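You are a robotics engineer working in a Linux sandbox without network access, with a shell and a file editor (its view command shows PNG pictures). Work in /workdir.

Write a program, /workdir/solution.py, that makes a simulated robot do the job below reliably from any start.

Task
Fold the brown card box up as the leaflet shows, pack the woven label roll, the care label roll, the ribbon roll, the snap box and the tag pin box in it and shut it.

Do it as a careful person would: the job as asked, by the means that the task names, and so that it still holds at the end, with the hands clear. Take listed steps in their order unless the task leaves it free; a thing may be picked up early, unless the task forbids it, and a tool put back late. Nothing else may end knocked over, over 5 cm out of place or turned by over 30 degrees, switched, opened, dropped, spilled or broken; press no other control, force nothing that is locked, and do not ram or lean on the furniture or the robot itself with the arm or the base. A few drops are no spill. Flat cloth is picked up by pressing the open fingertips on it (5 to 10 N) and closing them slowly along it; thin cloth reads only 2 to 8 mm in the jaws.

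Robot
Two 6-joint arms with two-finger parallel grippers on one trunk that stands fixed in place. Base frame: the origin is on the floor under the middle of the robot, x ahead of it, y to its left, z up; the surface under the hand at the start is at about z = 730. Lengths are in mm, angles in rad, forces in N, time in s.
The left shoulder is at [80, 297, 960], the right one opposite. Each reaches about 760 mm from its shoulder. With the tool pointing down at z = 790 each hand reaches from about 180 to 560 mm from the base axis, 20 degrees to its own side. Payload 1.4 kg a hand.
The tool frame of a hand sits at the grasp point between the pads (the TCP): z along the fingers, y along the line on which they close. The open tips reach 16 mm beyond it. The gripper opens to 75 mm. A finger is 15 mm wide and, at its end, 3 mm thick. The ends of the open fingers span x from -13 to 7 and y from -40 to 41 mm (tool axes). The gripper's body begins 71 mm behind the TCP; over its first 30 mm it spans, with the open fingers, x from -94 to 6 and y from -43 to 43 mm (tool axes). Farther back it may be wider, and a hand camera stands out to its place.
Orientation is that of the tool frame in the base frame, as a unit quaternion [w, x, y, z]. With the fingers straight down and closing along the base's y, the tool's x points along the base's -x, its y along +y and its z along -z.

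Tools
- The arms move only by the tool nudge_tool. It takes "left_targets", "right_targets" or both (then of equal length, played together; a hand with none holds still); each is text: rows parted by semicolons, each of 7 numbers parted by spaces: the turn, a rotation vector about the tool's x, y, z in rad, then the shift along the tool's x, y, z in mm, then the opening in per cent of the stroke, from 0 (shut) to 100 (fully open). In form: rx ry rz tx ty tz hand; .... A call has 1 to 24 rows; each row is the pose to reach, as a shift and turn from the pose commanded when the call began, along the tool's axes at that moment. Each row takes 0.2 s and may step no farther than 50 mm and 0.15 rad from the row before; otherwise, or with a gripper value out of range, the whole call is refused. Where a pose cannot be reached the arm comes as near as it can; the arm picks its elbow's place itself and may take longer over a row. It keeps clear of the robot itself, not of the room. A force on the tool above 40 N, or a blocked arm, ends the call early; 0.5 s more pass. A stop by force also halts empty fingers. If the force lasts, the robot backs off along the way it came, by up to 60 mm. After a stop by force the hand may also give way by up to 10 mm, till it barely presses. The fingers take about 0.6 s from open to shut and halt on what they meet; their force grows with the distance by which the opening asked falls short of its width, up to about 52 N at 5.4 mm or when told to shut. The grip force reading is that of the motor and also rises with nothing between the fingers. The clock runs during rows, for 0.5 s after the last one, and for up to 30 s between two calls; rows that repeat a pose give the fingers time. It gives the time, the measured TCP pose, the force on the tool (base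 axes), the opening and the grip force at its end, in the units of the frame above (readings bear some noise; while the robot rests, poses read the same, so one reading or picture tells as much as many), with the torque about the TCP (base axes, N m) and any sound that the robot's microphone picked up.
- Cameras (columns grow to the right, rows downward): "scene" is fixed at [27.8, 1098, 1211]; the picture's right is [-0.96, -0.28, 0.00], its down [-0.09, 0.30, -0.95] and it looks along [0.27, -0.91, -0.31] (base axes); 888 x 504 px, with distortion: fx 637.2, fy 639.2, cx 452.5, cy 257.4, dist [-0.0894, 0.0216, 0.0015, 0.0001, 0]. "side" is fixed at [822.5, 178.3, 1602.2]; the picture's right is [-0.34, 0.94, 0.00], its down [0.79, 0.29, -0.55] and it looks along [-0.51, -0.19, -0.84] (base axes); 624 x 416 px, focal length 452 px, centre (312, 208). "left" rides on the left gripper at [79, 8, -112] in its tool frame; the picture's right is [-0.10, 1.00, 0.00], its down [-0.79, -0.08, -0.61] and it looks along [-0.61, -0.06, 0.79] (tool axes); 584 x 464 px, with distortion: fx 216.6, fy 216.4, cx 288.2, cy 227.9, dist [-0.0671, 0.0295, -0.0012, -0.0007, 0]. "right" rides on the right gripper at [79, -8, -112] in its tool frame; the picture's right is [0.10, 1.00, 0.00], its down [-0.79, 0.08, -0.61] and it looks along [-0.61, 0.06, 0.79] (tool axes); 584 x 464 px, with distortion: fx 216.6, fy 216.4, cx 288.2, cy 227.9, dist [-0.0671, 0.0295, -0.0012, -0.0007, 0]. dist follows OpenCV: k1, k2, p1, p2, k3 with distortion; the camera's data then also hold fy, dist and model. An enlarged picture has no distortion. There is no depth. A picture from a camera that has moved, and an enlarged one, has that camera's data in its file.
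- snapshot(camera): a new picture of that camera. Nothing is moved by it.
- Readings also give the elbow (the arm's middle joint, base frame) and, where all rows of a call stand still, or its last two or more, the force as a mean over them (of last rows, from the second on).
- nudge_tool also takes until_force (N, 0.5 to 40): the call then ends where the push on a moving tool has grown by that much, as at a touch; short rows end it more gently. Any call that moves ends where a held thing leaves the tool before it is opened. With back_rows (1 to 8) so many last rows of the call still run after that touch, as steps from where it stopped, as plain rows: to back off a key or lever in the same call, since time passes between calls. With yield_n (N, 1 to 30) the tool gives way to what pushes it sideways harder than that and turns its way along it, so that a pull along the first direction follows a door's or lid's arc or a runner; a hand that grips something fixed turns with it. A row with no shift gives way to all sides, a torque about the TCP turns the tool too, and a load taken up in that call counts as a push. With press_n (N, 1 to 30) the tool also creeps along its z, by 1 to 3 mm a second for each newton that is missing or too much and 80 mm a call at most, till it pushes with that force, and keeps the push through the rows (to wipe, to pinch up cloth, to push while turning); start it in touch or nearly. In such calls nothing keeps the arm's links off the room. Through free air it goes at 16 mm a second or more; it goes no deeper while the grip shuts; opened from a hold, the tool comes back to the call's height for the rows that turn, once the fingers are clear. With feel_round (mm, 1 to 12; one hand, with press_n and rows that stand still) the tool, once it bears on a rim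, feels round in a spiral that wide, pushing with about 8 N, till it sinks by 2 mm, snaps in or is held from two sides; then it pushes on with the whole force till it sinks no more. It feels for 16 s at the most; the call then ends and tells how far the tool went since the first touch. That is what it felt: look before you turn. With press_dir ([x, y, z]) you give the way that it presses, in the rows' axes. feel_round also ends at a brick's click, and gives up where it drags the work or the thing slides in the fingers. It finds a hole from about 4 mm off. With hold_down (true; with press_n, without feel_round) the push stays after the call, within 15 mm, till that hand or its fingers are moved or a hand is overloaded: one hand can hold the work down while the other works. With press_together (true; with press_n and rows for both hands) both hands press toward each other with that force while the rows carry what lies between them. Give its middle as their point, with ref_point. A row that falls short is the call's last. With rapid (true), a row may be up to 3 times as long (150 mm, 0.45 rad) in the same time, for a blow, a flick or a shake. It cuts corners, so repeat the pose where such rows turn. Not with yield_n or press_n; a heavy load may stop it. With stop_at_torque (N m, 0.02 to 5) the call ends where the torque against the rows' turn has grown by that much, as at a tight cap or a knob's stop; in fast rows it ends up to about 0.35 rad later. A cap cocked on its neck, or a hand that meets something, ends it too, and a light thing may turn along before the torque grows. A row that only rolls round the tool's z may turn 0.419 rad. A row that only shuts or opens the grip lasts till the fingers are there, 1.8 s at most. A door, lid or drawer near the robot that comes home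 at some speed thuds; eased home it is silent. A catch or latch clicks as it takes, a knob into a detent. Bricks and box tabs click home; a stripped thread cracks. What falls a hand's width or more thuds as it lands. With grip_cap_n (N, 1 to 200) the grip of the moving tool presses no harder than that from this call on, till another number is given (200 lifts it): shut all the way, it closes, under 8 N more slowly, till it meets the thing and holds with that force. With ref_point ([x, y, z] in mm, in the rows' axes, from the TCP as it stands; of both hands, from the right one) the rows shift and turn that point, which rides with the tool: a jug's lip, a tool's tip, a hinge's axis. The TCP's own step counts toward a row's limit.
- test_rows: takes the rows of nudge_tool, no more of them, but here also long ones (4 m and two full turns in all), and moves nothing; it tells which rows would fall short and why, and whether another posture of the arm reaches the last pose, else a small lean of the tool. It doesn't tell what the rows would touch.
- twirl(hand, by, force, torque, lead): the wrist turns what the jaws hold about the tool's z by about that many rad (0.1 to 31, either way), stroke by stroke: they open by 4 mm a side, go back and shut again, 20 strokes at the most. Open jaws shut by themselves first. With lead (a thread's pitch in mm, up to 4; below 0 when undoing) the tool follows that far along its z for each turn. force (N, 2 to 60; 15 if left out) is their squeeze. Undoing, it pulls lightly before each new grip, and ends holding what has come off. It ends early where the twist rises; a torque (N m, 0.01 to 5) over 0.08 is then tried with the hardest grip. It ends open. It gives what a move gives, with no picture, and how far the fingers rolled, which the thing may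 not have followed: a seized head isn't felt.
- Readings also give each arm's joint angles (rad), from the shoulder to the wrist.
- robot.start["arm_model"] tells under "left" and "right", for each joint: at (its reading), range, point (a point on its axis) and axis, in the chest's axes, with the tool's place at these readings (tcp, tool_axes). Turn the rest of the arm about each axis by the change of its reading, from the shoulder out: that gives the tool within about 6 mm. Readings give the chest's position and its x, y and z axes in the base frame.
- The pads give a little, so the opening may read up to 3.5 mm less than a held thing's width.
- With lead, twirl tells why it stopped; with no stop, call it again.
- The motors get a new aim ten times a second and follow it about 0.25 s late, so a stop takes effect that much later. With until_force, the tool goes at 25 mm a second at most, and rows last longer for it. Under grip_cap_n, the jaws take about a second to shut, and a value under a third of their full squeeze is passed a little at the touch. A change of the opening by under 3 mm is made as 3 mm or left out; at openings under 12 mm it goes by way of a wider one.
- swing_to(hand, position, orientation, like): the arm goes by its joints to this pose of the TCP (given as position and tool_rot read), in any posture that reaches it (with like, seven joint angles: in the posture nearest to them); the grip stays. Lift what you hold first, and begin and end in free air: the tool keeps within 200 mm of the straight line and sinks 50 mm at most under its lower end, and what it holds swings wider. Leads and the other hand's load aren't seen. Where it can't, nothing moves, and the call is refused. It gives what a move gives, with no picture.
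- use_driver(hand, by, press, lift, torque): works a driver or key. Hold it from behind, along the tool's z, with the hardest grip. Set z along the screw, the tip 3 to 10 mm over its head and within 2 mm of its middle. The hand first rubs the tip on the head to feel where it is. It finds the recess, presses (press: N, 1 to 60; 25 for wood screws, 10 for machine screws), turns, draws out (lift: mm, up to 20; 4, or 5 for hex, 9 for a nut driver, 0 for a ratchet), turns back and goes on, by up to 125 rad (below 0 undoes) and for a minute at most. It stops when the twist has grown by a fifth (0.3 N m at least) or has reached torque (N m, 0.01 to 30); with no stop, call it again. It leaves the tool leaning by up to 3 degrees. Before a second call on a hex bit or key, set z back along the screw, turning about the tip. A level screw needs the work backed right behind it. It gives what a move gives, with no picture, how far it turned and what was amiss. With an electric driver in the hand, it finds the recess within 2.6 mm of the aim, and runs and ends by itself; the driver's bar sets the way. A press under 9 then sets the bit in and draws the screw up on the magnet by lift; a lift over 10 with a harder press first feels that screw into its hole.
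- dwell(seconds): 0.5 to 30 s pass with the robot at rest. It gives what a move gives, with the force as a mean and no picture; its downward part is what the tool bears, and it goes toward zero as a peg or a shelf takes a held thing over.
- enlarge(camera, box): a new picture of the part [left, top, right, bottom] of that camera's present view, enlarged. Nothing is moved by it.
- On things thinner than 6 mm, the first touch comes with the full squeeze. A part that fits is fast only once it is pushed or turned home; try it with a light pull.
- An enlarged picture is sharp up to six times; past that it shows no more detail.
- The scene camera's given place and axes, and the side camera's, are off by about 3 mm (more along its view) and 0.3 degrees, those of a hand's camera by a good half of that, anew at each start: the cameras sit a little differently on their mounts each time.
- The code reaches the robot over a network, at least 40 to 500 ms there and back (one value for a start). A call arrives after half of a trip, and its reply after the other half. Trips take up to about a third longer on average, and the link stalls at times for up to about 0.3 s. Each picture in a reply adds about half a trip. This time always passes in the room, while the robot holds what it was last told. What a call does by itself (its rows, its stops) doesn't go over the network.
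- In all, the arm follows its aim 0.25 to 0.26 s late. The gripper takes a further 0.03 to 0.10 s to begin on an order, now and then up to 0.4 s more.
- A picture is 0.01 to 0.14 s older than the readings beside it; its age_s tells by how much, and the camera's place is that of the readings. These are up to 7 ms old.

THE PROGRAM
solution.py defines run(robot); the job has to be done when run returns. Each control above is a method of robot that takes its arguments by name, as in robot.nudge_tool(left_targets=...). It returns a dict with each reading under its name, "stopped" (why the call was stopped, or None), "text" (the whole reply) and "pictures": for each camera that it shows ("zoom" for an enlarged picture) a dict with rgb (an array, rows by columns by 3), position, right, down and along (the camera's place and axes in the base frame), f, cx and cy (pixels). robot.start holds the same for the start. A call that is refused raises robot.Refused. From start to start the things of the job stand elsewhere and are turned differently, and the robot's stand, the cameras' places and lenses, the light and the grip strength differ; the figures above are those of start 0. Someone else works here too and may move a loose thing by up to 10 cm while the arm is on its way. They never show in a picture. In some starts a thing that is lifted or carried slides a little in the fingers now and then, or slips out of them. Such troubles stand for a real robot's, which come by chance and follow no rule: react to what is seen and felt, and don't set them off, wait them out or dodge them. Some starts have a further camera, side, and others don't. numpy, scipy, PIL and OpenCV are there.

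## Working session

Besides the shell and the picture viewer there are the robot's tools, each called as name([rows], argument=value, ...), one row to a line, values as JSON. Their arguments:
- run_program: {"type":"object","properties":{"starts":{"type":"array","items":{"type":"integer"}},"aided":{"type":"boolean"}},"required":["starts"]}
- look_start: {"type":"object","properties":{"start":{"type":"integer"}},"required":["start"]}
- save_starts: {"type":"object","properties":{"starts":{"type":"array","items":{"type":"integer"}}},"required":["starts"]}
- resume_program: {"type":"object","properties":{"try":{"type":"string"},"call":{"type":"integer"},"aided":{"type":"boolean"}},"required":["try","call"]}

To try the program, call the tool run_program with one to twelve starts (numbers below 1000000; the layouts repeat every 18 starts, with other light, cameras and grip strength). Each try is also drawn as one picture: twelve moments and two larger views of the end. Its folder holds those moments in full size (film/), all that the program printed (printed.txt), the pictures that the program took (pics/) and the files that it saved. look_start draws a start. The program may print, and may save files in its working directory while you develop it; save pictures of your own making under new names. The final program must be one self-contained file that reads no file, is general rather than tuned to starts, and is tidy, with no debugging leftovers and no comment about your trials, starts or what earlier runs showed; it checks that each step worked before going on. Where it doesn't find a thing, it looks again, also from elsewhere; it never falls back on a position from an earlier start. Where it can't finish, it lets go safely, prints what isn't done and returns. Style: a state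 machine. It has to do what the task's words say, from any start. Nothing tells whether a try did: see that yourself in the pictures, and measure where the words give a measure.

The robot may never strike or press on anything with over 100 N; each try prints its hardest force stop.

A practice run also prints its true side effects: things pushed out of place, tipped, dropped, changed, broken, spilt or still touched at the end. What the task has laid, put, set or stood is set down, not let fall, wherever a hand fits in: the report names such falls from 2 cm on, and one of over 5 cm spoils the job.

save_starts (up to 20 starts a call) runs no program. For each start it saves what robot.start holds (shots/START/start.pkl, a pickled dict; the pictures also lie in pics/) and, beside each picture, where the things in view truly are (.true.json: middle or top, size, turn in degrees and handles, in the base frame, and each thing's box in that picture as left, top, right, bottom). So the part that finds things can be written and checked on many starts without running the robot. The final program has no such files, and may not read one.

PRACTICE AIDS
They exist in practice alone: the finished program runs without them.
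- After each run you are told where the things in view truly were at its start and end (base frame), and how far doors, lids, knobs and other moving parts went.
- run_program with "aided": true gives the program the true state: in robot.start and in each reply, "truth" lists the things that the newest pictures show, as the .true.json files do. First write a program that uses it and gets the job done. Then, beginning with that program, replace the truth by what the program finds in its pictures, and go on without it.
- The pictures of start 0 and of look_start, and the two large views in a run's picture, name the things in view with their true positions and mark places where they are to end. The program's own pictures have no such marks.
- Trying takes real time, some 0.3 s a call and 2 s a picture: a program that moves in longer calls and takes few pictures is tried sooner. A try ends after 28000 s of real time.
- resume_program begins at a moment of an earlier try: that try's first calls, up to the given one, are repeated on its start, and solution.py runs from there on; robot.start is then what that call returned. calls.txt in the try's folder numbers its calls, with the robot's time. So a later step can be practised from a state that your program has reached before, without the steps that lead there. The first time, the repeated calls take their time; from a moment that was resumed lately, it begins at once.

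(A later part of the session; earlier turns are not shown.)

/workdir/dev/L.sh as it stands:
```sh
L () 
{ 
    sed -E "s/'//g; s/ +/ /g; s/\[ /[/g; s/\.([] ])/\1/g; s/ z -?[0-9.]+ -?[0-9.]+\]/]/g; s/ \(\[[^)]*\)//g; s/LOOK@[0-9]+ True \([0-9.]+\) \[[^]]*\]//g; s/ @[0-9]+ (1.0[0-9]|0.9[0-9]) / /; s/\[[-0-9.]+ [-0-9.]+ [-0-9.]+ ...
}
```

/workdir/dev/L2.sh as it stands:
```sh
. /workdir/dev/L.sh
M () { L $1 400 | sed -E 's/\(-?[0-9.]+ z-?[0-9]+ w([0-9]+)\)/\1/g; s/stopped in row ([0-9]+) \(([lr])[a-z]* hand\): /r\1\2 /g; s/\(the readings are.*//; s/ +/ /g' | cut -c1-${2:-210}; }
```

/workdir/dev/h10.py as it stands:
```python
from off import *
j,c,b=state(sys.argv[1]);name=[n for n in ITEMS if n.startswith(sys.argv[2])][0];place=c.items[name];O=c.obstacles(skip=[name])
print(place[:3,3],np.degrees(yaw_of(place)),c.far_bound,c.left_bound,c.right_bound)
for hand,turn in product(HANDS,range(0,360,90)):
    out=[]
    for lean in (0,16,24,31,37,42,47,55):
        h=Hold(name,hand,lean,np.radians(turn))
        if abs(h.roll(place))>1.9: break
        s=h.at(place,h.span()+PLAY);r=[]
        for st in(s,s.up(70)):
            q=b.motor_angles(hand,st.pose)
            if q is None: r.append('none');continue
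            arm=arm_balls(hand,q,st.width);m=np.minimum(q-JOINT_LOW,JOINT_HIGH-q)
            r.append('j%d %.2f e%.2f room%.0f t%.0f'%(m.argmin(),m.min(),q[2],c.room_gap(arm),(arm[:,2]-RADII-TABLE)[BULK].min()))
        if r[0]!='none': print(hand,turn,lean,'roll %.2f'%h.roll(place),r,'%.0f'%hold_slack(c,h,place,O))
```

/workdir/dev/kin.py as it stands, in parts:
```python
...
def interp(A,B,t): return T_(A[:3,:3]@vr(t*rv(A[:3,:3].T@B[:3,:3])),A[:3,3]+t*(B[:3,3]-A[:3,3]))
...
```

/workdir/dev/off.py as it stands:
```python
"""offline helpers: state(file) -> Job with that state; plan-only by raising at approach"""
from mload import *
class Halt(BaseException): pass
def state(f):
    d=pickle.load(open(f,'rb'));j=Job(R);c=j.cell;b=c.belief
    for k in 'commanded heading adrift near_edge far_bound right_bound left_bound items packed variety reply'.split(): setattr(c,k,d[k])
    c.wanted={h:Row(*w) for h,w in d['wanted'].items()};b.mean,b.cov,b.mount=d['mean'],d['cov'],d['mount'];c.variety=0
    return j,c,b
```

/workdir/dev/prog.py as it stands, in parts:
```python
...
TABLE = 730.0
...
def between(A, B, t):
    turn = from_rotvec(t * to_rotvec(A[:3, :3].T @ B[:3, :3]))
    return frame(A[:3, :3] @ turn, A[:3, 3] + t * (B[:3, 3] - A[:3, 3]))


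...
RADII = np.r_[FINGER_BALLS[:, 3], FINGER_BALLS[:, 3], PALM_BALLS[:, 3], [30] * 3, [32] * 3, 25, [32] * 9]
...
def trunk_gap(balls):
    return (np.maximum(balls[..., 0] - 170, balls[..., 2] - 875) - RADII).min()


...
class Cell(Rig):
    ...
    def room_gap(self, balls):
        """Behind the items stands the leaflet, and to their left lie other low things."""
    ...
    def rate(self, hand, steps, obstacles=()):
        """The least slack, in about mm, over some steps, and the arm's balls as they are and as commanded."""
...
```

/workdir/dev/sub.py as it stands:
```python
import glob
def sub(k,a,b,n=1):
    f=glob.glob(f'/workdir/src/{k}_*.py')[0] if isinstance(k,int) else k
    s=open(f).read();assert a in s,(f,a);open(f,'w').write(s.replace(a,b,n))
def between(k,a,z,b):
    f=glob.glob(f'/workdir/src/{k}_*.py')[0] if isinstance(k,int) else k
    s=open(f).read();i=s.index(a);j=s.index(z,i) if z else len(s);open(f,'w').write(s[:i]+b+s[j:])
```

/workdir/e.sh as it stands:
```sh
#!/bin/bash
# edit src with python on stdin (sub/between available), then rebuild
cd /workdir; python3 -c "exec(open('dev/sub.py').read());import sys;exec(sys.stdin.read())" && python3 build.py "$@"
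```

View /workdir/v/m.png

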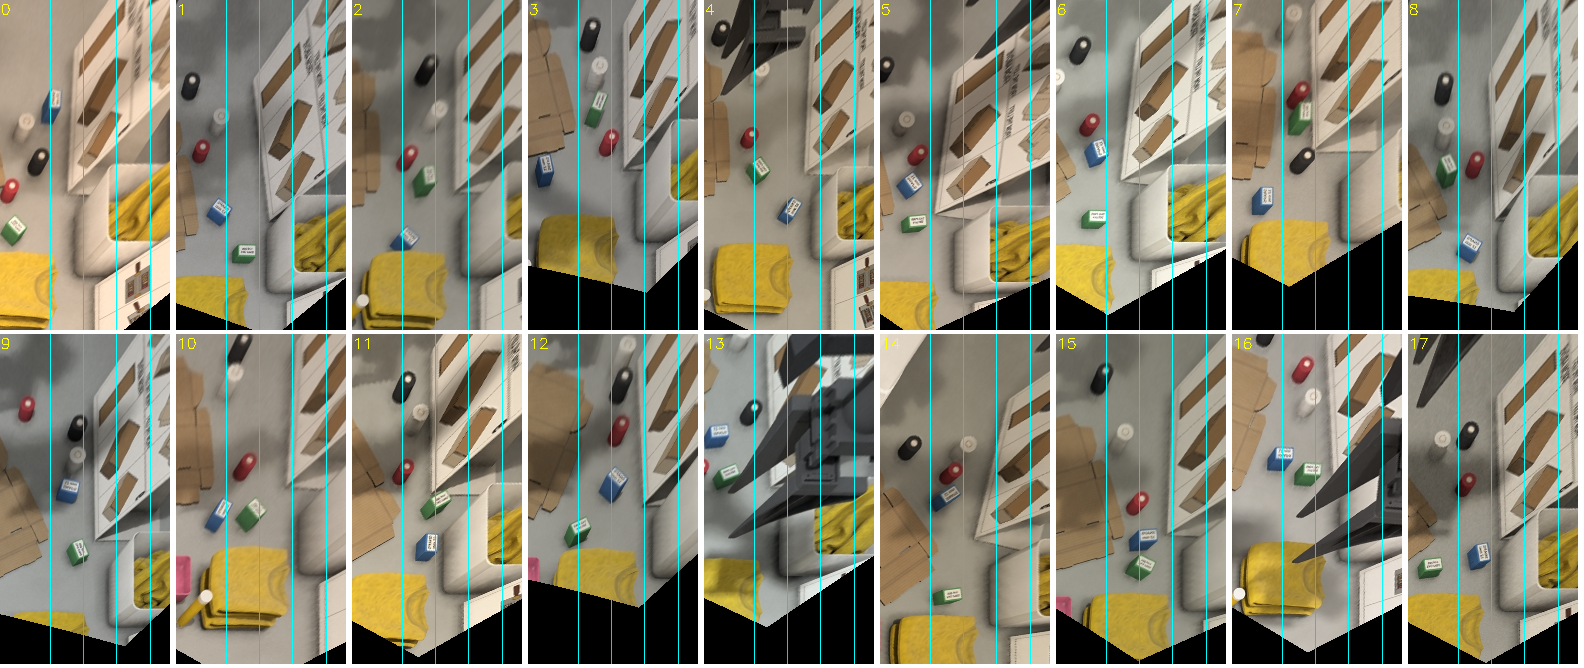

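```bash
cd /workdir; ./e.sh <<'EOF'
between(5,"    def room_gap(","    def rate(",'''    def room_gap(self,balls):
        """Behind the items the leaflet leans back, and to their left lie other things, the low ones first."""
        x,y,z=np.moveaxis(balls,-1,0);height=z-TABLE
        behind=self.far_bound+0.3*np.clip(height-40,0,150)-x
        left=np.maximum(self.left_bound-y,height-np.interp(y-self.left_bound,[60,150],[36,66]))
        return min((np.min([behind,left,y-self.right_bound],0)-RADII).min(),trunk_gap(balls)-5)
''')
EOF
cd dev; python3 h10.py ../runs/105_start10/s0709.pkl tag; . L2.sh; for n in 9 1 3 8; do echo "=== $n"; M ../runs/105_start$n 170 | grep -v -E "^(> (pick_up|set_down|search)|(\[[0-9]+\])?hold)" | sed -E 's/ITEM@.*//'; done
```

```text
3276 lines; long: [1087, 1215, 2692, 2991]
[653. 173. 730.] 49.5 698.0 233.0 -430
left 0 55 roll 1.07 ['j2 0.57 e0.61 room14 t5', 'j2 0.49 e0.53 room29 t75'] 2
left 270 31 roll -0.50 ['j2 0.65 e0.68 room-3 t57', 'j2 0.46 e0.50 room18 t127'] -3
left 270 37 roll -0.50 ['j1 0.88 e0.97 room6 t49', 'j2 0.85 e0.88 room25 t119'] 6
left 270 42 roll -0.50 ['j1 0.94 e1.14 room0 t36', 'j2 1.04 e1.08 room26 t107'] 0
left 270 47 roll -0.50 ['j1 0.98 e1.27 room-12 t24', 'j4 1.10 e1.23 room27 t94'] -12
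left 270 55 roll -0.50 ['j1 1.00 e1.44 room-33 t3', 'j4 1.02 e1.43 room28 t73'] -33
=== 9
 [0] s1.00 l1.00 r0.95 l0.99 r1.00 l1.01 l1.00 l0.99 r0.99 r1.01 r1.01 edge 242 edge 246 edge 244 edge 248
[53]> slide_box L s25 ((0,-140),left,0,0,9) R s25 ((0,200),right,0,0.25,9) gap40 413,34,181 
> prise right side R s25 (0,0,1,0) 75 75 62 61 60 75 60 60 60 = True
[81]> bend right side 170 L s25 (-25,0.15,-1,0.2) R s16 gap36 409,41,177 rs=90/89 rfe=-41/-41 rbe=-43/-41
[98]> slide_box L s25 ((0,-140),left,0,0,9) R s25 ((0,200),right,0,0,9) gap192 385,45,182 
> prise left side L s25 (48,-0.07,1,0) 75 75 66 64 63 75 64 64 63 = True
[127]> slide_box L s25 ((0,-140),left,0,0,9) R s25 ((0,200),right,0,0.25,9) gap222 380,44,183 ls=6
> bend left side 170 L s18 (25,-0.15,1,0.12) R s25 gap33 379,47,185 ls=85/85 lfe=-12/-13 lbe=-13/-13
[158]> fold_ear left back ear 161 R s25 (R,0.4,22.1) L s25 gap45 379,47,185 ls=74/74 lfe=-12/-13 lbe=82/82
[173]> fold_ear left back ear 161 R s25 (R,0.8,13.2) L s25 gap40 379,47,185 ls=72/72 lfe=-12/-13 lbe=90/89
[188]> fold_ear right back ear 161 R s19 (R,0,28.8) L s25 gap40 370,56,178 rs=88 rfe=-39/-40 rbe=68/67
[202]> slide_box L s25 ((0,-140),left,0,0,9) R s25 ((0,200),right,0.25,0,9) gap192 373,46,184 
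> fold_ear right back ear 161 R s25 (R,0.4,15) L s25 gap52 375,45,183 rs=82 rfe=-39/-40 rbe=95/95
[228]> fold_ear left front ear 158 L s25 (R,0.4,19) R s25 gap49 376,45,183 ls=75/75 lfe=84/86 lbe=89/89
[243]> fold_ear right front ear 158 L s3 (R,0.4,23.5) R s25 gap33 374,45,183 rs=84 rfe=90/91 lfe=85/68 rbe=95/95
[258]> set_panel right side 95 R s24 (0,0,-1,0) 370,43,184 rs=90 lfe=85/68
[268]> set_panel left side 95 L s25 (0,0.5,-1,0) 373,40,183 ls=86/85 lfe=85/68
[278]> slide_box L s25 ((0,-140),left,0,0,9) R s25 ((0,200),right,0,0,9) gap150 373,12,185 lfe=85/68
> lift_front False L s25 (0,0,1,0) R s25 gap37 
> lift_front True L s25 (0,0,1,0) R s25 gap42 375,12,184 ls=80/78 lfe=84/86 front=46/47 top=3/1 inner=4/1
[313]> roll_front L s25 (-15,0,1,0) R s21 gap43 STOP@322 r2l the held t @339 0.87 376,11,184 front=89/90 top=65/73 inner=120/106
[339]> roll_front L s25 (0,0,1,0) R s21 gap37 @352 heard: click, click
> seat_front L s25 (0,-0.2,1) 377,11,184 ls=90 front=88/89 top=88/85 inner=91/94
[366]> tow_box L s25 (0,0,-1,0) 393,104,195 
> prise right wing R s25 (0,0,1,0) 75 75 58 57 56 75 57 56 55 = True
[394]> bend right wing 170 R s25 (26,-0.15,-1,0.2) L s21 gap33 388,102,195 rw=99/97
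[413]> tow_box L s25 (0,0,-1,0) 383,93,178 top=88/82 inner=91/97
> prise left wing R s25 (-13,0,-1,0) 74 74 58 58 56 74 58 57 55 = True
[441]> bend left wing 170 R s25 (-26,0.3,-1,0.2) L s12 gap31 390,91,176 top=88/82 inner=91/97 lw=98/97
[458]> prise flap R s25 (0,0,-1,0) 75 74 57 57 55 SHORT@469 0 75 38 15 0 = True
[473]> bend flap 125 R s25 (55,0,-1,0.2) L s8 gap32 LOOK@477 True (0.616,1) 382,107,179 top=88/82 inner=91/97 flap=45/47
[491]> bend flap 125 R s25 (0,0,-1,0.12) L s22 gap30 382,107,179 top=88/82 inner=91/97 flap=60/61
[504]> tow_box L s25 (0,0,-1,0) 380,28,184 top=88/81 inner=91/98
> lift_back R s25 (right wing,-15,-1) L s25 gap30 381,28,184 top=88/81 inner=91/98 back=17 lid=-0/-1 rw=91/89
[529]> lid False R s25 (0,0,-1,0) L s25 (20,0,-1,0) gap129 379,26,184 top=88/81 inner=91/98 back=41 lid=1/1
pack: the box does not look as expected
> withdraw
[595]> set_down None way n2 zmax61 s25 to [329 0 733] LOOK@599 True (0.554,0.129,0.554) [5.4 -0.7 0.3] clr [56 24]
pack: the snap box has moved
> withdraw 385,29,183 top=88/81 inner=91/98
[713]> lid True R s25 (0,0,-1,0) L s17 (0,0,-1,0) gap69 [735] 389,33,184 rbe=95/90 top=88/81 inner=91/98 back=86/87 lid=93/96 flap=95/84
DONE 742 1324.8
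=== 1
 [0] s1.00 l1.00 r1.00 l0.99 r1.01 l0.99 l0.99 l1.00 r1.01 r0.99 r1.00 edge 218 edge 222 edge 186 edge 222
[85]> slide_box L s25 ((0,-140),left,0,0,9) R s25 ((0,200),right,0.25,0.25,9) gap40 396,47,182 
> prise right side L s24 (0,0,-1,0) 75 75 64 62 61 74 64 61 60 = True
[111]> slide_box L s25 ((0,-140),left,0,0,9) R s25 ((0,200),right,0,0,9) gap160 399,25,184 
> bend right side 170 R s25 (0,-0.15,1,0.12) L s14 gap31 SHORT@128 8 SHORT@131 24
sides: a pose was out of reach
> withdraw 401,23,184 rs=3 rfe=2/0 rbe=2/0
[140]> prise right side L s25 (0,0,-1,0) 75 75 59 57 56 75 61 56 55 = True
[155]> bend right side 170 R s25 (25,-0.15,1,0.12) L s19 gap26 SHORT@163 5 SHORT@164 19
sides: a pose was out of reach
> withdraw 396,22,185 rs=16 rfe=2/0 rbe=5/0
[173]> prise right side L s25 (0,0,-1,0) 75 75 64 55 52 74 63 55 50 = True
[188]> bend right side 170 R s25 (25,-0.15,1,0.12) L s25 gap33 387,19,188 rs=89/88 rfe=-39/-40 rbe=-40/-40
[205]> slide_box L s25 ((0,-140),left,0,0,9) R s25 ((0,200),right,0,0,9) gap152 373,43,185 
> prise left side L s25 (48,0,1,0) 75 75 63 63 62 74 63 62 61 = True
[231]> bend left side 170 L s17 (25,-0.15,1,0.12) R s25 gap29 374,45,186 ls=86/85 lfe=-13/-13 lbe=-13/-13
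[248]> fold_ear left back ear 161 R s25 (R,0.4,22.3) L s25 gap36 374,44,186 ls=76/76 lfe=-13/-13 lbe=88/88
[263]> fold_ear right back ear 161 R s22 (R,0,26.8) L s25 gap41 374,45,186 rs=83 rfe=-39/-40 rbe=96/96
[278]> fold_ear left front ear 158 L s19 (R,0.4,11.6) R s25 gap36 376,43,186 ls=73/72 lfe=95/96 lbe=88/88
[292]> fold_ear right front ear 158 L s2 (R,0.8,17.4) R s25 gap35 SHORT@299 3 SHORT@300 10 375,45,186 rs=89 rfe=55/54 rbe=96/96
[309]> fold_ear right front ear 158 L s25 (R,0,15.2) R s25 gap141 375,43,186 rs=86 rfe=92/92 rbe=97/96
[323]> set_panel left side 95 L s24 (0,0.5,-1,0) 381,37,185 ls=86/86
[333]> slide_box L s25 ((0,-140),left,0,0,9) R s25 ((0,200),right,0,0,9) gap154 373,14,184 
> lift_front False L s25 (0,0,1,0) R s25 gap35
> lift_front True L s25 (0,0,1,0) R s19 gap34 374,13,184 front=46/48 top=3/1 inner=2/1
[368]> roll_front L s25 (0,0,1,0) R s15 gap33 STOP@379 r3l the held t STOP@381 r3l the held t @395 0.86 377,14,184 lfe=96/90 front=89/90 top=67/78 inner=86/101
[395]> roll_front L s25 (15,0,1,0) R s14 gap28 @404 heard: click, click
> seat_front L s25 (0,0,1) 376,15,184 ls=90 front=89/89 top=88/88 inner=91/91
[420]> tow_box L s25 (0,0,-1,0) 396,104,195 
> prise right wing R s25 (0,0,1,0) 75 75 58 58 56 75 56 56 54 = True
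[448]> bend right wing 170 R s24 (26,0,-1,0.2) L s13 gap34 393,104,195 rw=98/97
[466]> tow_box L s25 (0,0,-1,0) 383,93,177 
> prise left wing R s25 (-13,0,-1,0) 75 75 58 58 56 75 57 56 54 = True
[494]> bend left wing 170 R s25 (-26,0.15,-1,0.12) L s6 gap33 389,87,177 lw=98/98
[511]> prise flap R s25 (0,0,-1,0) 75 75 58 58 56 74 55 53 49 = True
[526]> bend flap 125 R s25 (55,-0.15,-1,0.2) L s25 gap25 383,88,178 flap=50/49
[542]> tow_box L s25 (0,0,-1,0) 381,26,184 
> lift_back R s25 (right wing,-15,-1) L s23 gap31 381,26,184 back=19 lid=0/-0 rw=92/90
[567]> lid False R s25 (0,0,-1,0) L s25 (0,0,-1,0) gap116 379,24,184 back=43 lid=0/0
[708]> lid True R s25 (0,0,-1,0) L s24 (0,0,-1,0) gap60 [729] 383,25,184 rbe=97/90 back=86/87 lid=95/96 flap=93/84
DONE 736 1486.7
=== 3
 [0] s1.00 l0.98 r1.00 l1.00 r1.00 l1.02 l0.99 l0.99 r0.99 r1.00 r0.99 edge 304 edge 240 edge 238 edge 240
[53]> slide_box L s25 ((55,-140),left,0,0,9) R s25 ((0,200),right,0,0,9) gap60 415,16,183 
> prise right side R s25 (0,0,1,0) 75 74 68 68 66 75 64 64 63 = True
[79]> bend right side 170 R s25 (25,-0.15,1,0.2) L s15 gap31 416,11,184 rs=89/88 rfe=-40/-40 rbe=-41/-40
[96]> slide_box L s7 ((0,-140),left,0,0,9) R s25 ((0,200),right,0,0,9) gap137 377,43,185 
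> prise left side L s25 (48,0,1,0) 75 74 67 67 65 75 66 66 64 = True
[122]> bend left side 170 L s15 (25,-0.15,1,0.12) R s25 gap39 377,48,188 ls=85/84 lfe=-11/-12 lbe=-12/-12
[139]> fold_ear left back ear 161 R s25 (R,0.4,22.2) L s25 gap32 376,48,188 ls=76/76 lfe=-12/-12 lbe=83/82
[154]> fold_ear left back ear 161 R s25 (R,0.8,12.3) L s20 gap31 376,49,188 ls=74/73 lfe=-11/-12 lbe=89/88
[169]> fold_ear right back ear 161 R s25 (R,0,26.5) L s25 gap57 376,49,188 rs=81 rfe=-39 rbe=96/96
[184]> fold_ear left front ear 158 L s20 (R,0.8,16.1) R s25 gap40 377,49,188 ls=73/73 lfe=85/86 lbe=88/88
[198]> fold_ear right front ear 158 L s1 (R,0.4,27.3) R s25 gap41 @213 0.85 355,32,196 rs=90 ls=73/81 rfe=56 lfe=85/67 rbe=96/96
[213]> slide_box L s7 ((0,-140),left,0,0,9) R s25 ((0,200),right,0,0,9) gap162 @226 0.82 366,46,188 ls=73/81 lfe=85/68
> fold_ear right front ear 158 L s25 (R,0.8,25.5) R s25 gap40 @240 0.86 346,27,197 rs=90 ls=74/81 rfe=57 lfe=85/68 rbe=96/96
[240]> slide_box L s7 ((0,-140),left,0,0,9) R s25 ((0,165),right,0,0.25,9) gap154 @254 0.81 364,46,190 ls=74/81 lfe=85/68
> fold_ear right front ear 158 L s25 (R,0.8,26.2) R s25 gap35 STOP@260 r7r the force
ears: stopped: r7r the force on the tool passed its limit at 40 N 
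> withdraw @269 0.87 349,33,196 rs=90 ls=74/81 rfe=57 lfe=85/68 rbe=96/96
[269]> slide_box L s7 ((0,-140),left,0,0,9) R s25 ((0,200),right,0,0,9) gap162 @282 0.82 363,43,190 ls=74/81 lfe=85/68
> fold_ear right front ear 158 L s25 (R,0.8,26.5) R s25 gap50 @296 0.85 343,25,198 rs=90 ls=74/81 rfe=57 lfe=85/68 rbe=96/96
[296]> set_panel left side 95 L s25 (0,0.25,-1,0) 343,20,197 ls=85/85 lfe=85/68
[306]> slide_box L s25 ((0,-140),left,0,0,9) R s25 ((0,200),right,0,0,9) gap162 366,13,188 lfe=85/68
> lift_front False L s17 (0,0,1,0) R s25 gap45
> lift_front True L s18 (0,0,1,0) R s22 gap35 @343 0.85 367,12,188 rs=90/70 ls=80/78 lfe=85/86 front=45/45 top=1/5 inner=6/1
[343]> roll_front L s-7 (-15,0,1,0) R s18 gap33 @366 0.85 368,9,188 rs=89/88 front=52/56 top=44/41 inner=11/9
[366]> roll_front L s11 (0,0,1,0) R s18 gap25 STOP@374 r2l the held t @381 heard: click, click
> seat_front R s25 (0,-0.2,-1) 370,11,188 ls=91 rfe=90/90 front=87/89 top=88/89 inner=91/90
[397]> tow_box L s19 (0,0.25,-1,0) 395,104,195 
> prise right wing R s25 (0,0,1,0) 75 74 60 59 58 74 58 58 56 = True
[425]> bend right wing 170 R s25 (13,-0.15,-1,0.12) L s12 gap39 391,103,195 rw=97/97
[443]> tow_box L s25 (30,0.25,-1,0) 382,91,177 
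> prise left wing R s25 (-13,0,-1,0) 74 74 58 58 57 74 57 57 56 = True
[471]> bend left wing 170 R s25 (-26,0.15,-1,0.12) L s16 gap22 388,86,176 lw=98/97
[488]> prise flap R s25 (0,0,-1,0) 74 74 58 58 56 75 55 55 50 SHORT@503 0 = True
[503]> bend flap 125 R s25 (55,-0.15,-1,0.2) L s25 gap26 379,99,180 flap=38/41
[519]> bend flap 125 R s20 (55,-0.15,-1,0.12) L s7 gap33 379,97,180 flap=61/62
[532]> tow_box L s25 (0,0,-1,0) 379,25,184 
> lift_back R s25 (right wing,-15,-1) L s25 gap22 379,26,184 back=18 lid=0/-0 rw=91/90
[557]> lid False R s25 (0,0,-1,0) L s25 (20,0,-1,0) gap120 378,25,183 back=42 lid=-0/1
pack: stopped: r2l the held thing left the tool; the commanded pose is now the measured one
> withdraw
[684]> search = ()
[748]> lid True R s25 (0,0,-1,0) L s13 (0,0,-1,0) gap63 [769] 376,21,181 rbe=96/90 back=87/87 lid=94/96 flap=94/84
DONE 776 1385.5
=== 8
 [0] s1.00 l1.00 r1.00 l1.00 r1.02 l1.00 l1.01 l1.01 r1.00 r0.99 r1.01 edge None edge 224 edge 214 edge 224
[85]> slide_box L s25 ((0,-140),left,0,0.25,9) R s25 ((0,200),right,0.25,0,9) gap60 392,37,179 
> prise right side R s18 (0,0,1,0) 75 74 68 63 62 75 61 60 59 = True
[111]> bend right side 170 R s25 (0,-0.15,1,0.12) L s25 gap34 SHORT@120 5 395,32,181 rs=83/82 rfe=-8/-8 rbe=-8/-9
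[132]> bend right side 170 R s25 (0,-0.15,1,0.12) L s25 gap29 396,33,181 rs=89/89 rfe=-20/-20 rbe=-20/-20
[145]> slide_box L s25 ((0,-140),left,0,0,9) R s25 ((0,200),right,0,0,9) gap165 376,44,184 
> prise left side L s25 (48,0,1,0) 74 74 64 64 63 75 64 64 62 = True
[171]> bend left side 170 L s15 (25,-0.15,1,0.12) R s25 gap31 378,47,186 ls=85/85 lfe=-10/-13 lbe=-13/-13
[188]> fold_ear left back ear 161 R s25 (R,0.4,22.3) L s25 gap35 377,47,186 ls=78/77 lfe=-13/-13 lbe=86/84
[203]> fold_ear right back ear 161 R s25 (R,0,26.7) L s25 gap55 376,47,186 rs=84 rfe=-20/-20 rbe=96/96
[217]> fold_ear left front ear 158 L s19 (R,0.4,11.6) R s25 gap45 377,46,186 ls=75/74 lfe=88/89 lbe=85/84
[232]> fold_ear left back ear 161 R s25 (R,0.4,14.8) L s25 gap65 377,47,186 ls=70/70 lfe=87/89 lbe=91/90
[247]> fold_ear right front ear 158 L s24 (R,0.4,20.5) R s25 gap45 @261 0.88 355,31,195 rs=90 rfe=56/54 lfe=87/71 rbe=95/96
[261]> slide_box L s25 ((0,-140),left,0,0,9) R s25 ((0,200),right,0,0,9) gap160 @272 0.84 368,45,188 ls=71/76 lfe=87/71
> fold_ear right front ear 158 L s25 (R,0,18.1) R s25 gap138 @287 0.89 368,44,188 rs=84 ls=71 rfe=89/90 lfe=87/71 rbe=96/96
[287]> set_panel right side 95 L s25 (0,0,1,0) @297 0.89 367,46,188 rs=90 lfe=87/71
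[297]> set_panel left side 95 L s25 (0,0.5,-1,0) 366,40,188 ls=86/86 lfe=87/71
[307]> slide_box L s25 ((0,-140),left,0,0,9) R s25 ((0,200),right,0,0,9) gap136 375,11,184 lfe=87/71
> lift_front False L s25 (0,0,1,0) R s25 gap41
> lift_front True L s25 (0,0,1,0) R s21 gap32 376,11,184 ls=82/80 lfe=87/88 front=45/46 top=4/5 inner=3/1
[342]> roll_front L s25 (0,0,1,0) R s17 gap25 @357 heard: click, click
> seat_front L s25 (0,0,1) 378,12,184 ls=90 front=88/89 top=88/88 inner=91/91
[371]> tow_box L s25 (0,0,-1,0) 394,106,195 
> prise right wing R s25 (0,0,1,0) 74 74 60 60 59 74 59 59 58 = True
[399]> bend right wing 170 R s25 (26,-0.15,-1,0.2) L s12 gap42 389,105,195 rw=98/97
[418]> tow_box L s25 (0,0,-1,0) 381,93,177 
> prise left wing R s25 (-13,0,-1,0) 74 74 62 58 56 75 57 56 55 = True
[446]> bend left wing 170 R s22 (-26,0.15,-1,0.2) L s16 gap24 395,84,173 lw=98/97
[463]> prise flap R s25 (0,0,-1,0) 75 75 59 58 57 SHORT@474 0 75 31 0 0 = True
[478]> tow_box L s25 (0,0,-1,0) LOOK@482 True (0.56,0.897) [2.2 -2.1 0.1] 378,93,177 flap=6
> bend flap 125 R s25 (55,-0.15,-1,0.2) L s24 gap27 372,97,180 flap=9/6
[506]> prise flap R s25 (-25,0,-1,0) 75 75 64 54 52 SHORT@517 0 75 38 7 0 = True
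[521]> bend flap 125 R s25 (25,-0.15,-1,0.2) L s9 gap29 LOOK@525 True (0.416,0.969) 
cover: the box has moved
> withdraw 373,116,180 flap=11/10
[532]> tow_box L s25 (0,0.25,-1,0) 380,92,177 
> prise flap R s25 (-55,0,-1,0) 75 74 57 52 49 75 53 49 46 = True
[560]> bend flap 125 R s25 (55,-0.15,-1,0.2) L s25 gap27 374,91,179 flap=53/51
[576]> tow_box L s25 (0,0,-1,0) 378,27,184 top=88/84 inner=91/95 lw=98/91
> lift_back R s25 (right wing,-15,-1) L s19 gap31 377,29,183 back=19 lid=-0/-0 rw=91/90 lw=98/91
[601]> lid False R s25 (0,0,-1,0) L s25 (0,0,-1,0) gap118 376,29,183 back=43 lid=-0/0 lw=98/91
[742]> lid True R s25 (0,0,-1,0) L s17 (0,0,-1,0) gap61 [763] 379,27,184 rbe=96/89 inner=91/95 back=86/87 lid=95/96 lw=97 flap=93/83
DONE 770 1570.3
```

```bash
cd /workdir; python3 build.py dev calls=199 resume=/workdir/runs/105_start3/s0198.pkl trace=rs,rfe,lfe,ls from=203 split=4 cam=side low=100; ls runs/105_start3/pics | grep -c side; grep -n "def play" -A8 dev/tail.py | tail -3 | cut -c200-500
```

```text
3409 lines; long: [1087, 1215, 2692, 2991]
2


)),s.opening(h),s.reply[h+'_grip_force'],f(Bi[:3,:3]@s.wanted[h].wrench[:3]),f(Bi[:3,:3]@s.reply[h+'_contact_force'])) for h in low[:int(OPT.get('hands',1))]])
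```

resume_program(try="105_start3", call=198, aided=true)

```text
start 3: the program ran to its end; ended at 388 s after 31 calls; force stops 1, the hardest at 40 N; side effects: none; picture: runs/106_start3/film.png
truly, at the start (base frame, mm): brown card box middle [426.0, -85.0, 731.0], turned 166.0 degrees; woven label roll middle [621.0, -258.0, 739.0], turned 13.0 degrees; brown card box inside top [426.0, -86.0, 733.0], turned 166.0 degrees; care label roll middle [639.0, -140.0, 740.0], turned 100.0 degrees; ribbon roll middle [678.0, 53.0, 738.0], turned -177.0 degrees; snap box middle [488.0, 138.0, 740.0], turned -102.0 degrees; tag pin box middle [638.0, -40.0, 740.0], turned -68.0 degrees; brown card box right lid wing middle [278.0, -229.0, 731.0], turned to 0.0 degrees (shut 90.0, open 0.0); brown card box lid middle [384.0, -253.0, 731.0], turned to -0.0 degrees (shut 90.0, open 0.0); brown card box right back ear middle [289.0, -142.0, 731.0], turned to 0.0 degrees (shut 90.0, open 0.0); brown card box back wall middle [405.0, -171.0, 731.0], turned to -0.0 degrees (shut 90.0, open 0.0); brown card box lid flap middle [365.0, -330.0, 731.0], turned to 0.0 degrees (shut 90.0, open 0.0); brown card box right side middle [311.0, -56.0, 731.0], turned to 0.0 degrees (shut 90.0, open 0.0); spare label bundle middle [335.0, 472.0, 742.0], turned -84.0 degrees; brown card box left lid wing middle [489.0, -282.0, 731.0], turned to 0.0 degrees (shut 90.0, open 0.0); thread reel middle [415.0, 470.0, 757.0], turned 90.0 degrees
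truly, at the end (base frame, mm): brown card box middle [357.0, 36.0, 732.0], turned -165.0 degrees; woven label roll middle [621.0, -258.0, 739.0], turned 13.0 degrees; brown card box inside top [357.0, 34.0, 733.0], turned -165.0 degrees; care label roll middle [639.0, -140.0, 740.0], turned 100.0 degrees; ribbon roll middle [678.0, 53.0, 738.0], turned -177.0 degrees; snap box middle [604.0, 128.0, 740.0], turned -89.0 degrees; tag pin box middle [638.0, -40.0, 740.0], turned -68.0 degrees; brown card box left front ear middle [411.0, 118.0, 760.0], turned to 85.6 degrees (shut 90.0, open 0.0); brown card box right back ear middle [303.0, -41.0, 754.0], turned to 96.1 degrees (shut 90.0, open 0.0); brown card box wall top middle [327.0, 147.0, 732.0], turned to 0.7 degrees (shut 90.0, open 0.0); brown card box inner wall middle [320.0, 172.0, 732.0], turned to 0.1 degrees (shut 90.0, open 0.0); brown card box back wall middle [380.0, -50.0, 732.0], turned to -0.0 degrees (shut 90.0, open 0.0); brown card box front wall middle [334.0, 122.0, 732.0], turned to 0.0 degrees (shut 90.0, open 0.0); brown card box lid middle [401.0, -132.0, 731.0], turned to 0.0 degrees (shut 90.0, open 0.0); brown card box left back ear middle [447.0, -6.0, 759.0], turned to 88.3 degrees (shut 90.0, open 0.0); brown card box right front ear middle [264.0, 95.0, 754.0], turned to 52.9 degrees (shut 90.0, open 0.0)
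truly, parts that move: brown card box right lid wing turns from 90 (shut) to 0 (open) degrees: 0 at the start, 0 to 0.6 on the way, 0.6 at the end; brown card box lid turns from 90 (shut) to 0 (open) degrees: -0 at the start, -0.1 to 1 on the way, 0 at the end; brown card box right back ear turns from 90 (shut) to 0 (open) degrees: 0 at the start, -78.8 to 172 on the way, 96.1 at the end; brown card box back wall turns from 90 (shut) to 0 (open) degrees: -0 at the start, -0.5 to 5.6 on the way, -0 at the end; brown card box lid flap turns from 90 (shut) to 0 (open) degrees: 0 at the start, 0 to 0.3 on the way, 0.3 at the end; brown card box right side turns from 90 (shut) to 0 (open) degrees: 0 at the start, 0 to 161.3 on the way, 88.8 at the end; brown card box left lid wing turns from 90 (shut) to 0 (open) degrees: 0 at the start, 0 to 0.3 on the way, 0.3 at the end; brown card box wall top turns from 90 (shut) to 0 (open) degrees: -0 at the start, -0.1 to 0.7 on the way, 0.7 at the end
```

```bash
cd /workdir; cat runs/106_start3/printed.txt | cut -c1-200 | grep -v '^ *$'; ls runs/106_start3/pics/*.png | tr '\n' ' ' | sed 's#runs/106_start3/pics/##g'
```

```text
[198]
> fold_ear right front ear 158 L s1 (R,0.4,27.3) R s25 ([399 -103 749 z -0.1 0.2],2.65) gap41
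   203 rs=75 rfe=-0 | l 138,-92,9 want 146,-93,9 w0 g0 F-2,-1,0 m4,0,2
   205 rs=87 rfe=18 | l 110,-105,9 want 125,-109,10 w0 g0 F-2,-0,1 m2,-1,0
   207 rs=92 rfe=28 | l 90,-108,15 want 103,-115,14 w0 g0 F-2,1,2 m3,0,1
   209 rs=92 rfe=49 | l 71,-102,20 want 80,-109,19 w0 g0 F-1,1,2 m2,-2,1
   211 rs=92 rfe=70 | l 59,-89,24 want 63,-97,21 w0 g0 F-1,2,2 m3,-3,2
   213 rs=92 rfe=94 | l 53,-72,24 want 53,-79,21 w0 g0 F-0,2,1 m4,-2,2
   215 rs=92 rfe=94 | l 52,-72,24 want 51,-64,20 w0 g0 F0,2,1 m2,-6,3
   217 rs=92 rfe=94 | l 59,-65,24 want 57,-41,17 w0 g0 F2,3,-2 m1,-11,6
STOP@219 stopped in row 4 (right hand): the force
ears: stopped: stopped in row 4 (right hand): the force on the tool passed its limit at 40 N (the readings are from after the stop); the commanded pose is now the measured one
> withdraw
   220 rs=92 rfe=90 | l 71,-60,26 want 72,-60,26 w0 g0 F0,0,0 m-0,-0,1
  @229  0.94 359,34,195  rs=89 rfe=55/53 rbe=96/96
[229]
stopped at 229
235_right.png 239_left.png 242_side.png 244_side.png 246_side.png 248_side.png 250_side.png 252_side.png 254_side.png 256_side.png 260_side.png 267_left.png 268_right.png 
```

```bash
cd /workdir; python3 - <<'EOF'
import cv2,numpy as np
I=[cv2.imread(f'/workdir/runs/106_start3/pics/{n:03d}_side.png') for n in(244,248,250,252,254,256)]
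print(I[0].shape)
I=[cv2.resize(i[70:230,220:420],None,fx=2.4,fy=2.4,interpolation=cv2.INTER_CUBIC) for i in I]
cv2.imwrite('/workdir/v/m.png',np.vstack([np.hstack(I[:3]),np.hstack(I[3:])]))
EOF
```

```text
(416, 624, 3)
```

View /workdir/v/m.png

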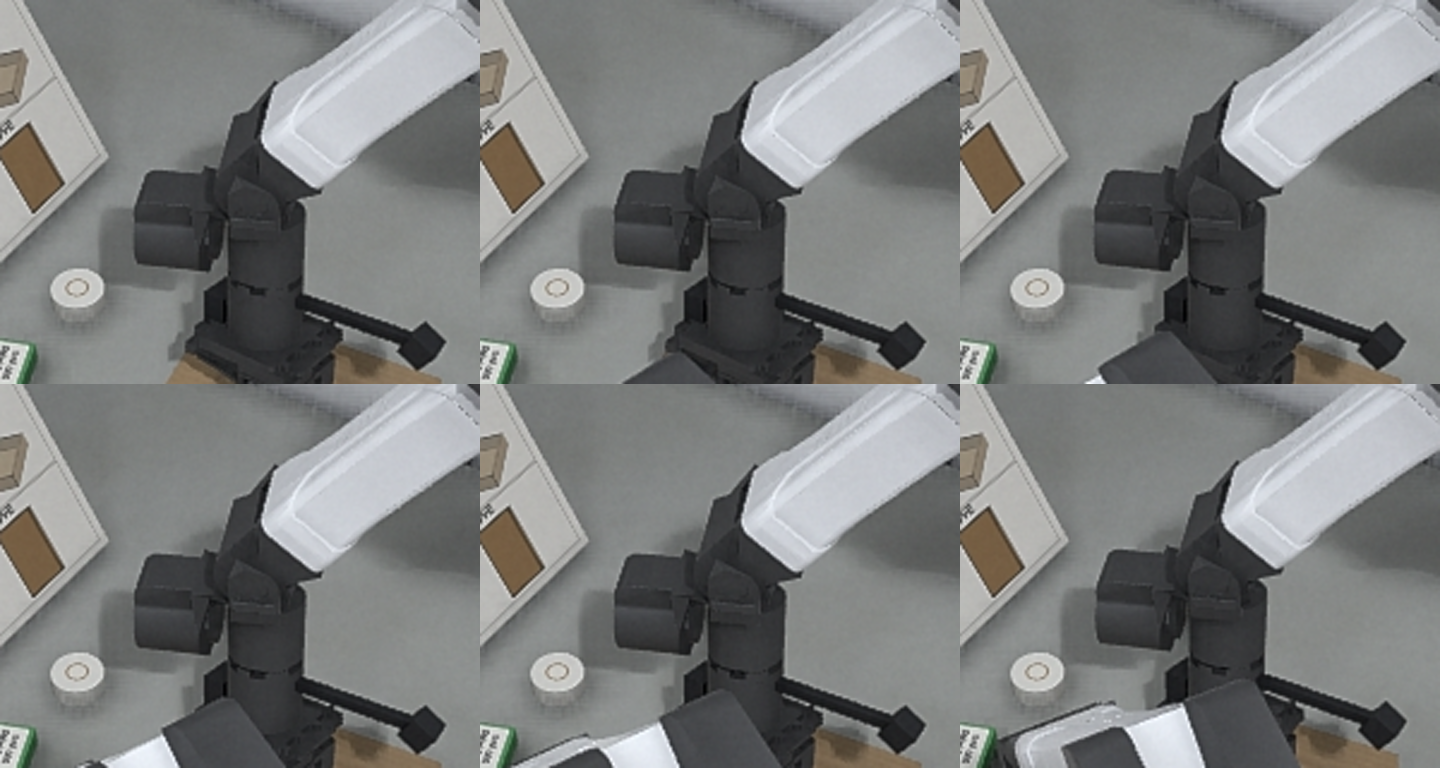

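```bash
cd /workdir && ls && wc -l src/* && cat dev/L2.sh && cat e.sh && cat build.py
```

```text
build.py
dev
e.sh
mont.py
pics
runs
shots
solution.py
src
start0
v
   216 src/1_base.py
   248 src/2_pictures.py
    73 src/3_finding.py
   124 src/4_rig.py
   260 src/5_cell.py
   432 src/6_folding.py
   167 src/7_packing.py
   189 src/8_job.py
  1709 total
. /workdir/dev/L.sh
M () { L $1 400 | sed -E 's/\(-?[0-9.]+ z-?[0-9]+ w([0-9]+)\)/\1/g; s/stopped in row ([0-9]+) \(([lr])[a-z]* hand\): /r\1\2 /g; s/\(the readings are.*//; s/ +/ /g' | cut -c1-${2:-210}; }
#!/bin/bash
# edit src with python on stdin (sub/between available), then rebuild
cd /workdir; python3 -c "exec(open('dev/sub.py').read());import sys;exec(sys.stdin.read())" && python3 build.py "$@"
"""python3 build.py [dev key=value ...]: join src/*.py into solution.py (tidy; with dev, hooks are appended)."""
import ast,glob,re,sys,io,tokenize,textwrap
W=110
class Fix(ast._Unparser):
    def visit_BinOp(s,n):
        if isinstance(n.op,ast.Pow) and isinstance(n.right,ast.Constant):
            with s.require_parens(ast._Precedence.POWER,n):
                s.set_precedence(ast._Precedence.POWER.next(),n.left);s.traverse(n.left);s.write('**');s.traverse(n.right)
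        else: super().visit_BinOp(n)
    def visit_Return(s,n):
        s.fill('return')
        if n.value:
            s.write(' ')
            if isinstance(n.value,ast.Tuple) and len(n.value.elts)>1: s.items_view(s.traverse,n.value.elts)
            else: s.traverse(n.value)
    def visit_Assign(s,n):
        if isinstance(n.value,ast.Tuple) and isinstance(n.targets[0],ast.Tuple):
            s.fill();s.items_view(s.traverse,n.targets[0].elts);s.write(' = ');s.items_view(s.traverse,n.value.elts)
        else: super().visit_Assign(n)
    def visit_Call(s,n):
        if len(n.args)==1 and not n.keywords and isinstance(n.args[0],ast.GeneratorExp):
            s.set_precedence(ast._Precedence.ATOM,n.func);s.traverse(n.func);s.traverse(n.args[0])
        else: super().visit_Call(n)
def toks(t):
    d=0;out=[]
    try:
        for k in tokenize.generate_tokens(io.StringIO(t).readline):
            if k.type==tokenize.OP and k.string in ')]}': d-=1
            out.append((k,d))
            if k.type==tokenize.OP and k.string in '([{': d+=1
    except tokenize.TokenError: pass
    return out
def pieces(t):
    T=toks(t);top=[k for k,d in T if d==0]
    if any(k.string=='for' for k in top):
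        f=[k.start[1] for k in top if k.string=='for'][0];c=[k.start[1] for k in top if k.string in('for','if') and k.start[1]>=f];kind='for'
    elif any(k.string==',' and k.type==tokenize.OP for k in top): c=[k.end[1] for k in top if k.string==',' and k.type==tokenize.OP];kind=','
    else:
        kind='op';c=[]
        for ops in(('if','else'),('or',),('and',),('+','-'),('&','|'),('*','@','/')):
            c=[k.start[1] for k in top if k.string in ops and t[k.start[1]-1:k.start[1]]==' ' and t[k.end[1]:k.end[1]+1]==' ']
            if c: break
    return [t[a:b].strip() for a,b in zip([0]+c,c+[len(t)]) if t[a:b].strip()],kind
def inner(t,ind):
    if len(ind+t)<=W: return [ind+t]
    P,kind=pieces(t)
    if len(P)==1: return wrapline(t,ind,True)
    if kind==',' and max(map(len,P))<24: 
        out=[ind+P[0]]
        for p in P[1:]:
            if len(out[-1])+1+len(p)<=W: out[-1]+=' '+p
            else: out.append(ind+p)
        return out
    if kind==',' and not P[-1].endswith(',') and not P[-1].startswith('*'): P[-1]+=','
    return [l for p in P for l in([ind+p] if len(ind+p)<=W else inner(p,ind) if len(pieces(p.rstrip(','))[0])>1 and kind!=',' else wrapline(p,ind,True))]
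def wrapline(t,ind,nested=False):
    if len(ind+t)<=W: return [ind+t]
    T=toks(t);pairs=[];a=None
    for k,d in T:
        if d==0 and k.type==tokenize.OP and k.string in '([{': a=k.end[1]
        if d==0 and k.type==tokenize.OP and k.string in ')]}': pairs.append((a,k.start[1]))
    good=[p for p in pairs if len(ind)+p[0]<=W and len(ind)+len(t)-p[1]<=W and p[1]-p[0]>len(t)*.45]
    m=None if nested else re.match(r'(return |(?:el)?if |while |[\w.,\[\] ]+? [-+*&|]?= )(.*?)(:?)$',t)
    if not good and m: return [ind+m[1]+'(']+inner(m[2],ind+'    ')+[ind+')'+m[3]]
    good=good or [p for p in pairs if p[1]>p[0]]
    if not good: return [ind+t]
    a,b=max(good,key=lambda p:p[1]-p[0]);return [ind+t[:a]]+inner(t[a:b],ind+'    ')+[ind+t[b:]]
def tidy(src):
    out=[];doc=False;prev=''
    for line in Fix().visit(ast.parse(src)).split('\n'):
        t=line.strip();ind=line[:len(line)-len(line.lstrip())];q=t.count('"""')
        if doc or q: out.append(line);doc^=q==1;prev=t if not doc else prev;continue
        if not t: continue
        m=re.match(r'''['"]([§#]) (.*)['"]$''',t);head=t.startswith(('def ','class ','@'))
        top=[l for l in out if l and not l.startswith((' ',')',']','}','#'))]
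        last=out[-1] if out else ''
        if m and m[1]=='§': out+=['','','# '+'-'*(W-2),'# '+m[2],'# '+'-'*(W-2)];continue
        if last.startswith('# -'): out+=['','']if head else ['']
        elif last.strip().startswith(('@','#')): pass
        elif not ind and(head or top and top[-1].startswith(('def ','class '))): out+=['','']
        elif head and not last.endswith(':'): out.append('')
        elif head and last.strip().startswith('class'): pass
        elif ind and closed(out,ind): out.append('')
        elif not ind and(m or t.startswith('import ') and(last.endswith('"""') or t=='import cv2') or last.startswith('from scipy') and not t.startswith('from')): out.append('')
        out+=[ind+'# '+l for l in textwrap.wrap(m[2],W-2-len(ind))] if m else wrapline(t,ind)
    return '\n'.join(out)+'\n'
def closed(out,ind):
    """a nested def has just ended"""
    if len(out[-1])-len(out[-1].lstrip())<=len(ind) and not out[-1].strip().startswith((')',']','}')): return False
    for l in out[::-1]:
        if l.strip() and len(l)-len(l.lstrip())<=len(ind) and not l.strip().startswith((')',']','}')): return l.startswith(ind+'def ')
def source(): return ''.join(open(f).read() for f in sorted(glob.glob('/workdir/src/*.py')))
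if __name__=='__main__':
    src=source();t=tidy(src)
    strip=lambda s:re.sub(r"Expr\(value=Constant\(value=['\"][§#] .*?['\"]\)\), ",'',ast.dump(ast.parse(s)))
    assert strip(src)==strip(t),'format changed the code'
    open('/workdir/dev/prog.py','w').write(t)
    if 'dev' in sys.argv: t+='\nOPT=%r\n'%dict(a.split('=',1) for a in sys.argv[2:])+open('/workdir/dev/tail.py').read()
    if len(sys.argv)>1: open('/workdir/solution.py','w').write(t)
    print(t.count('\n'),'lines; long:',[i+1 for i,l in enumerate(tidy(src).split('\n')) if len(l)>W])
```

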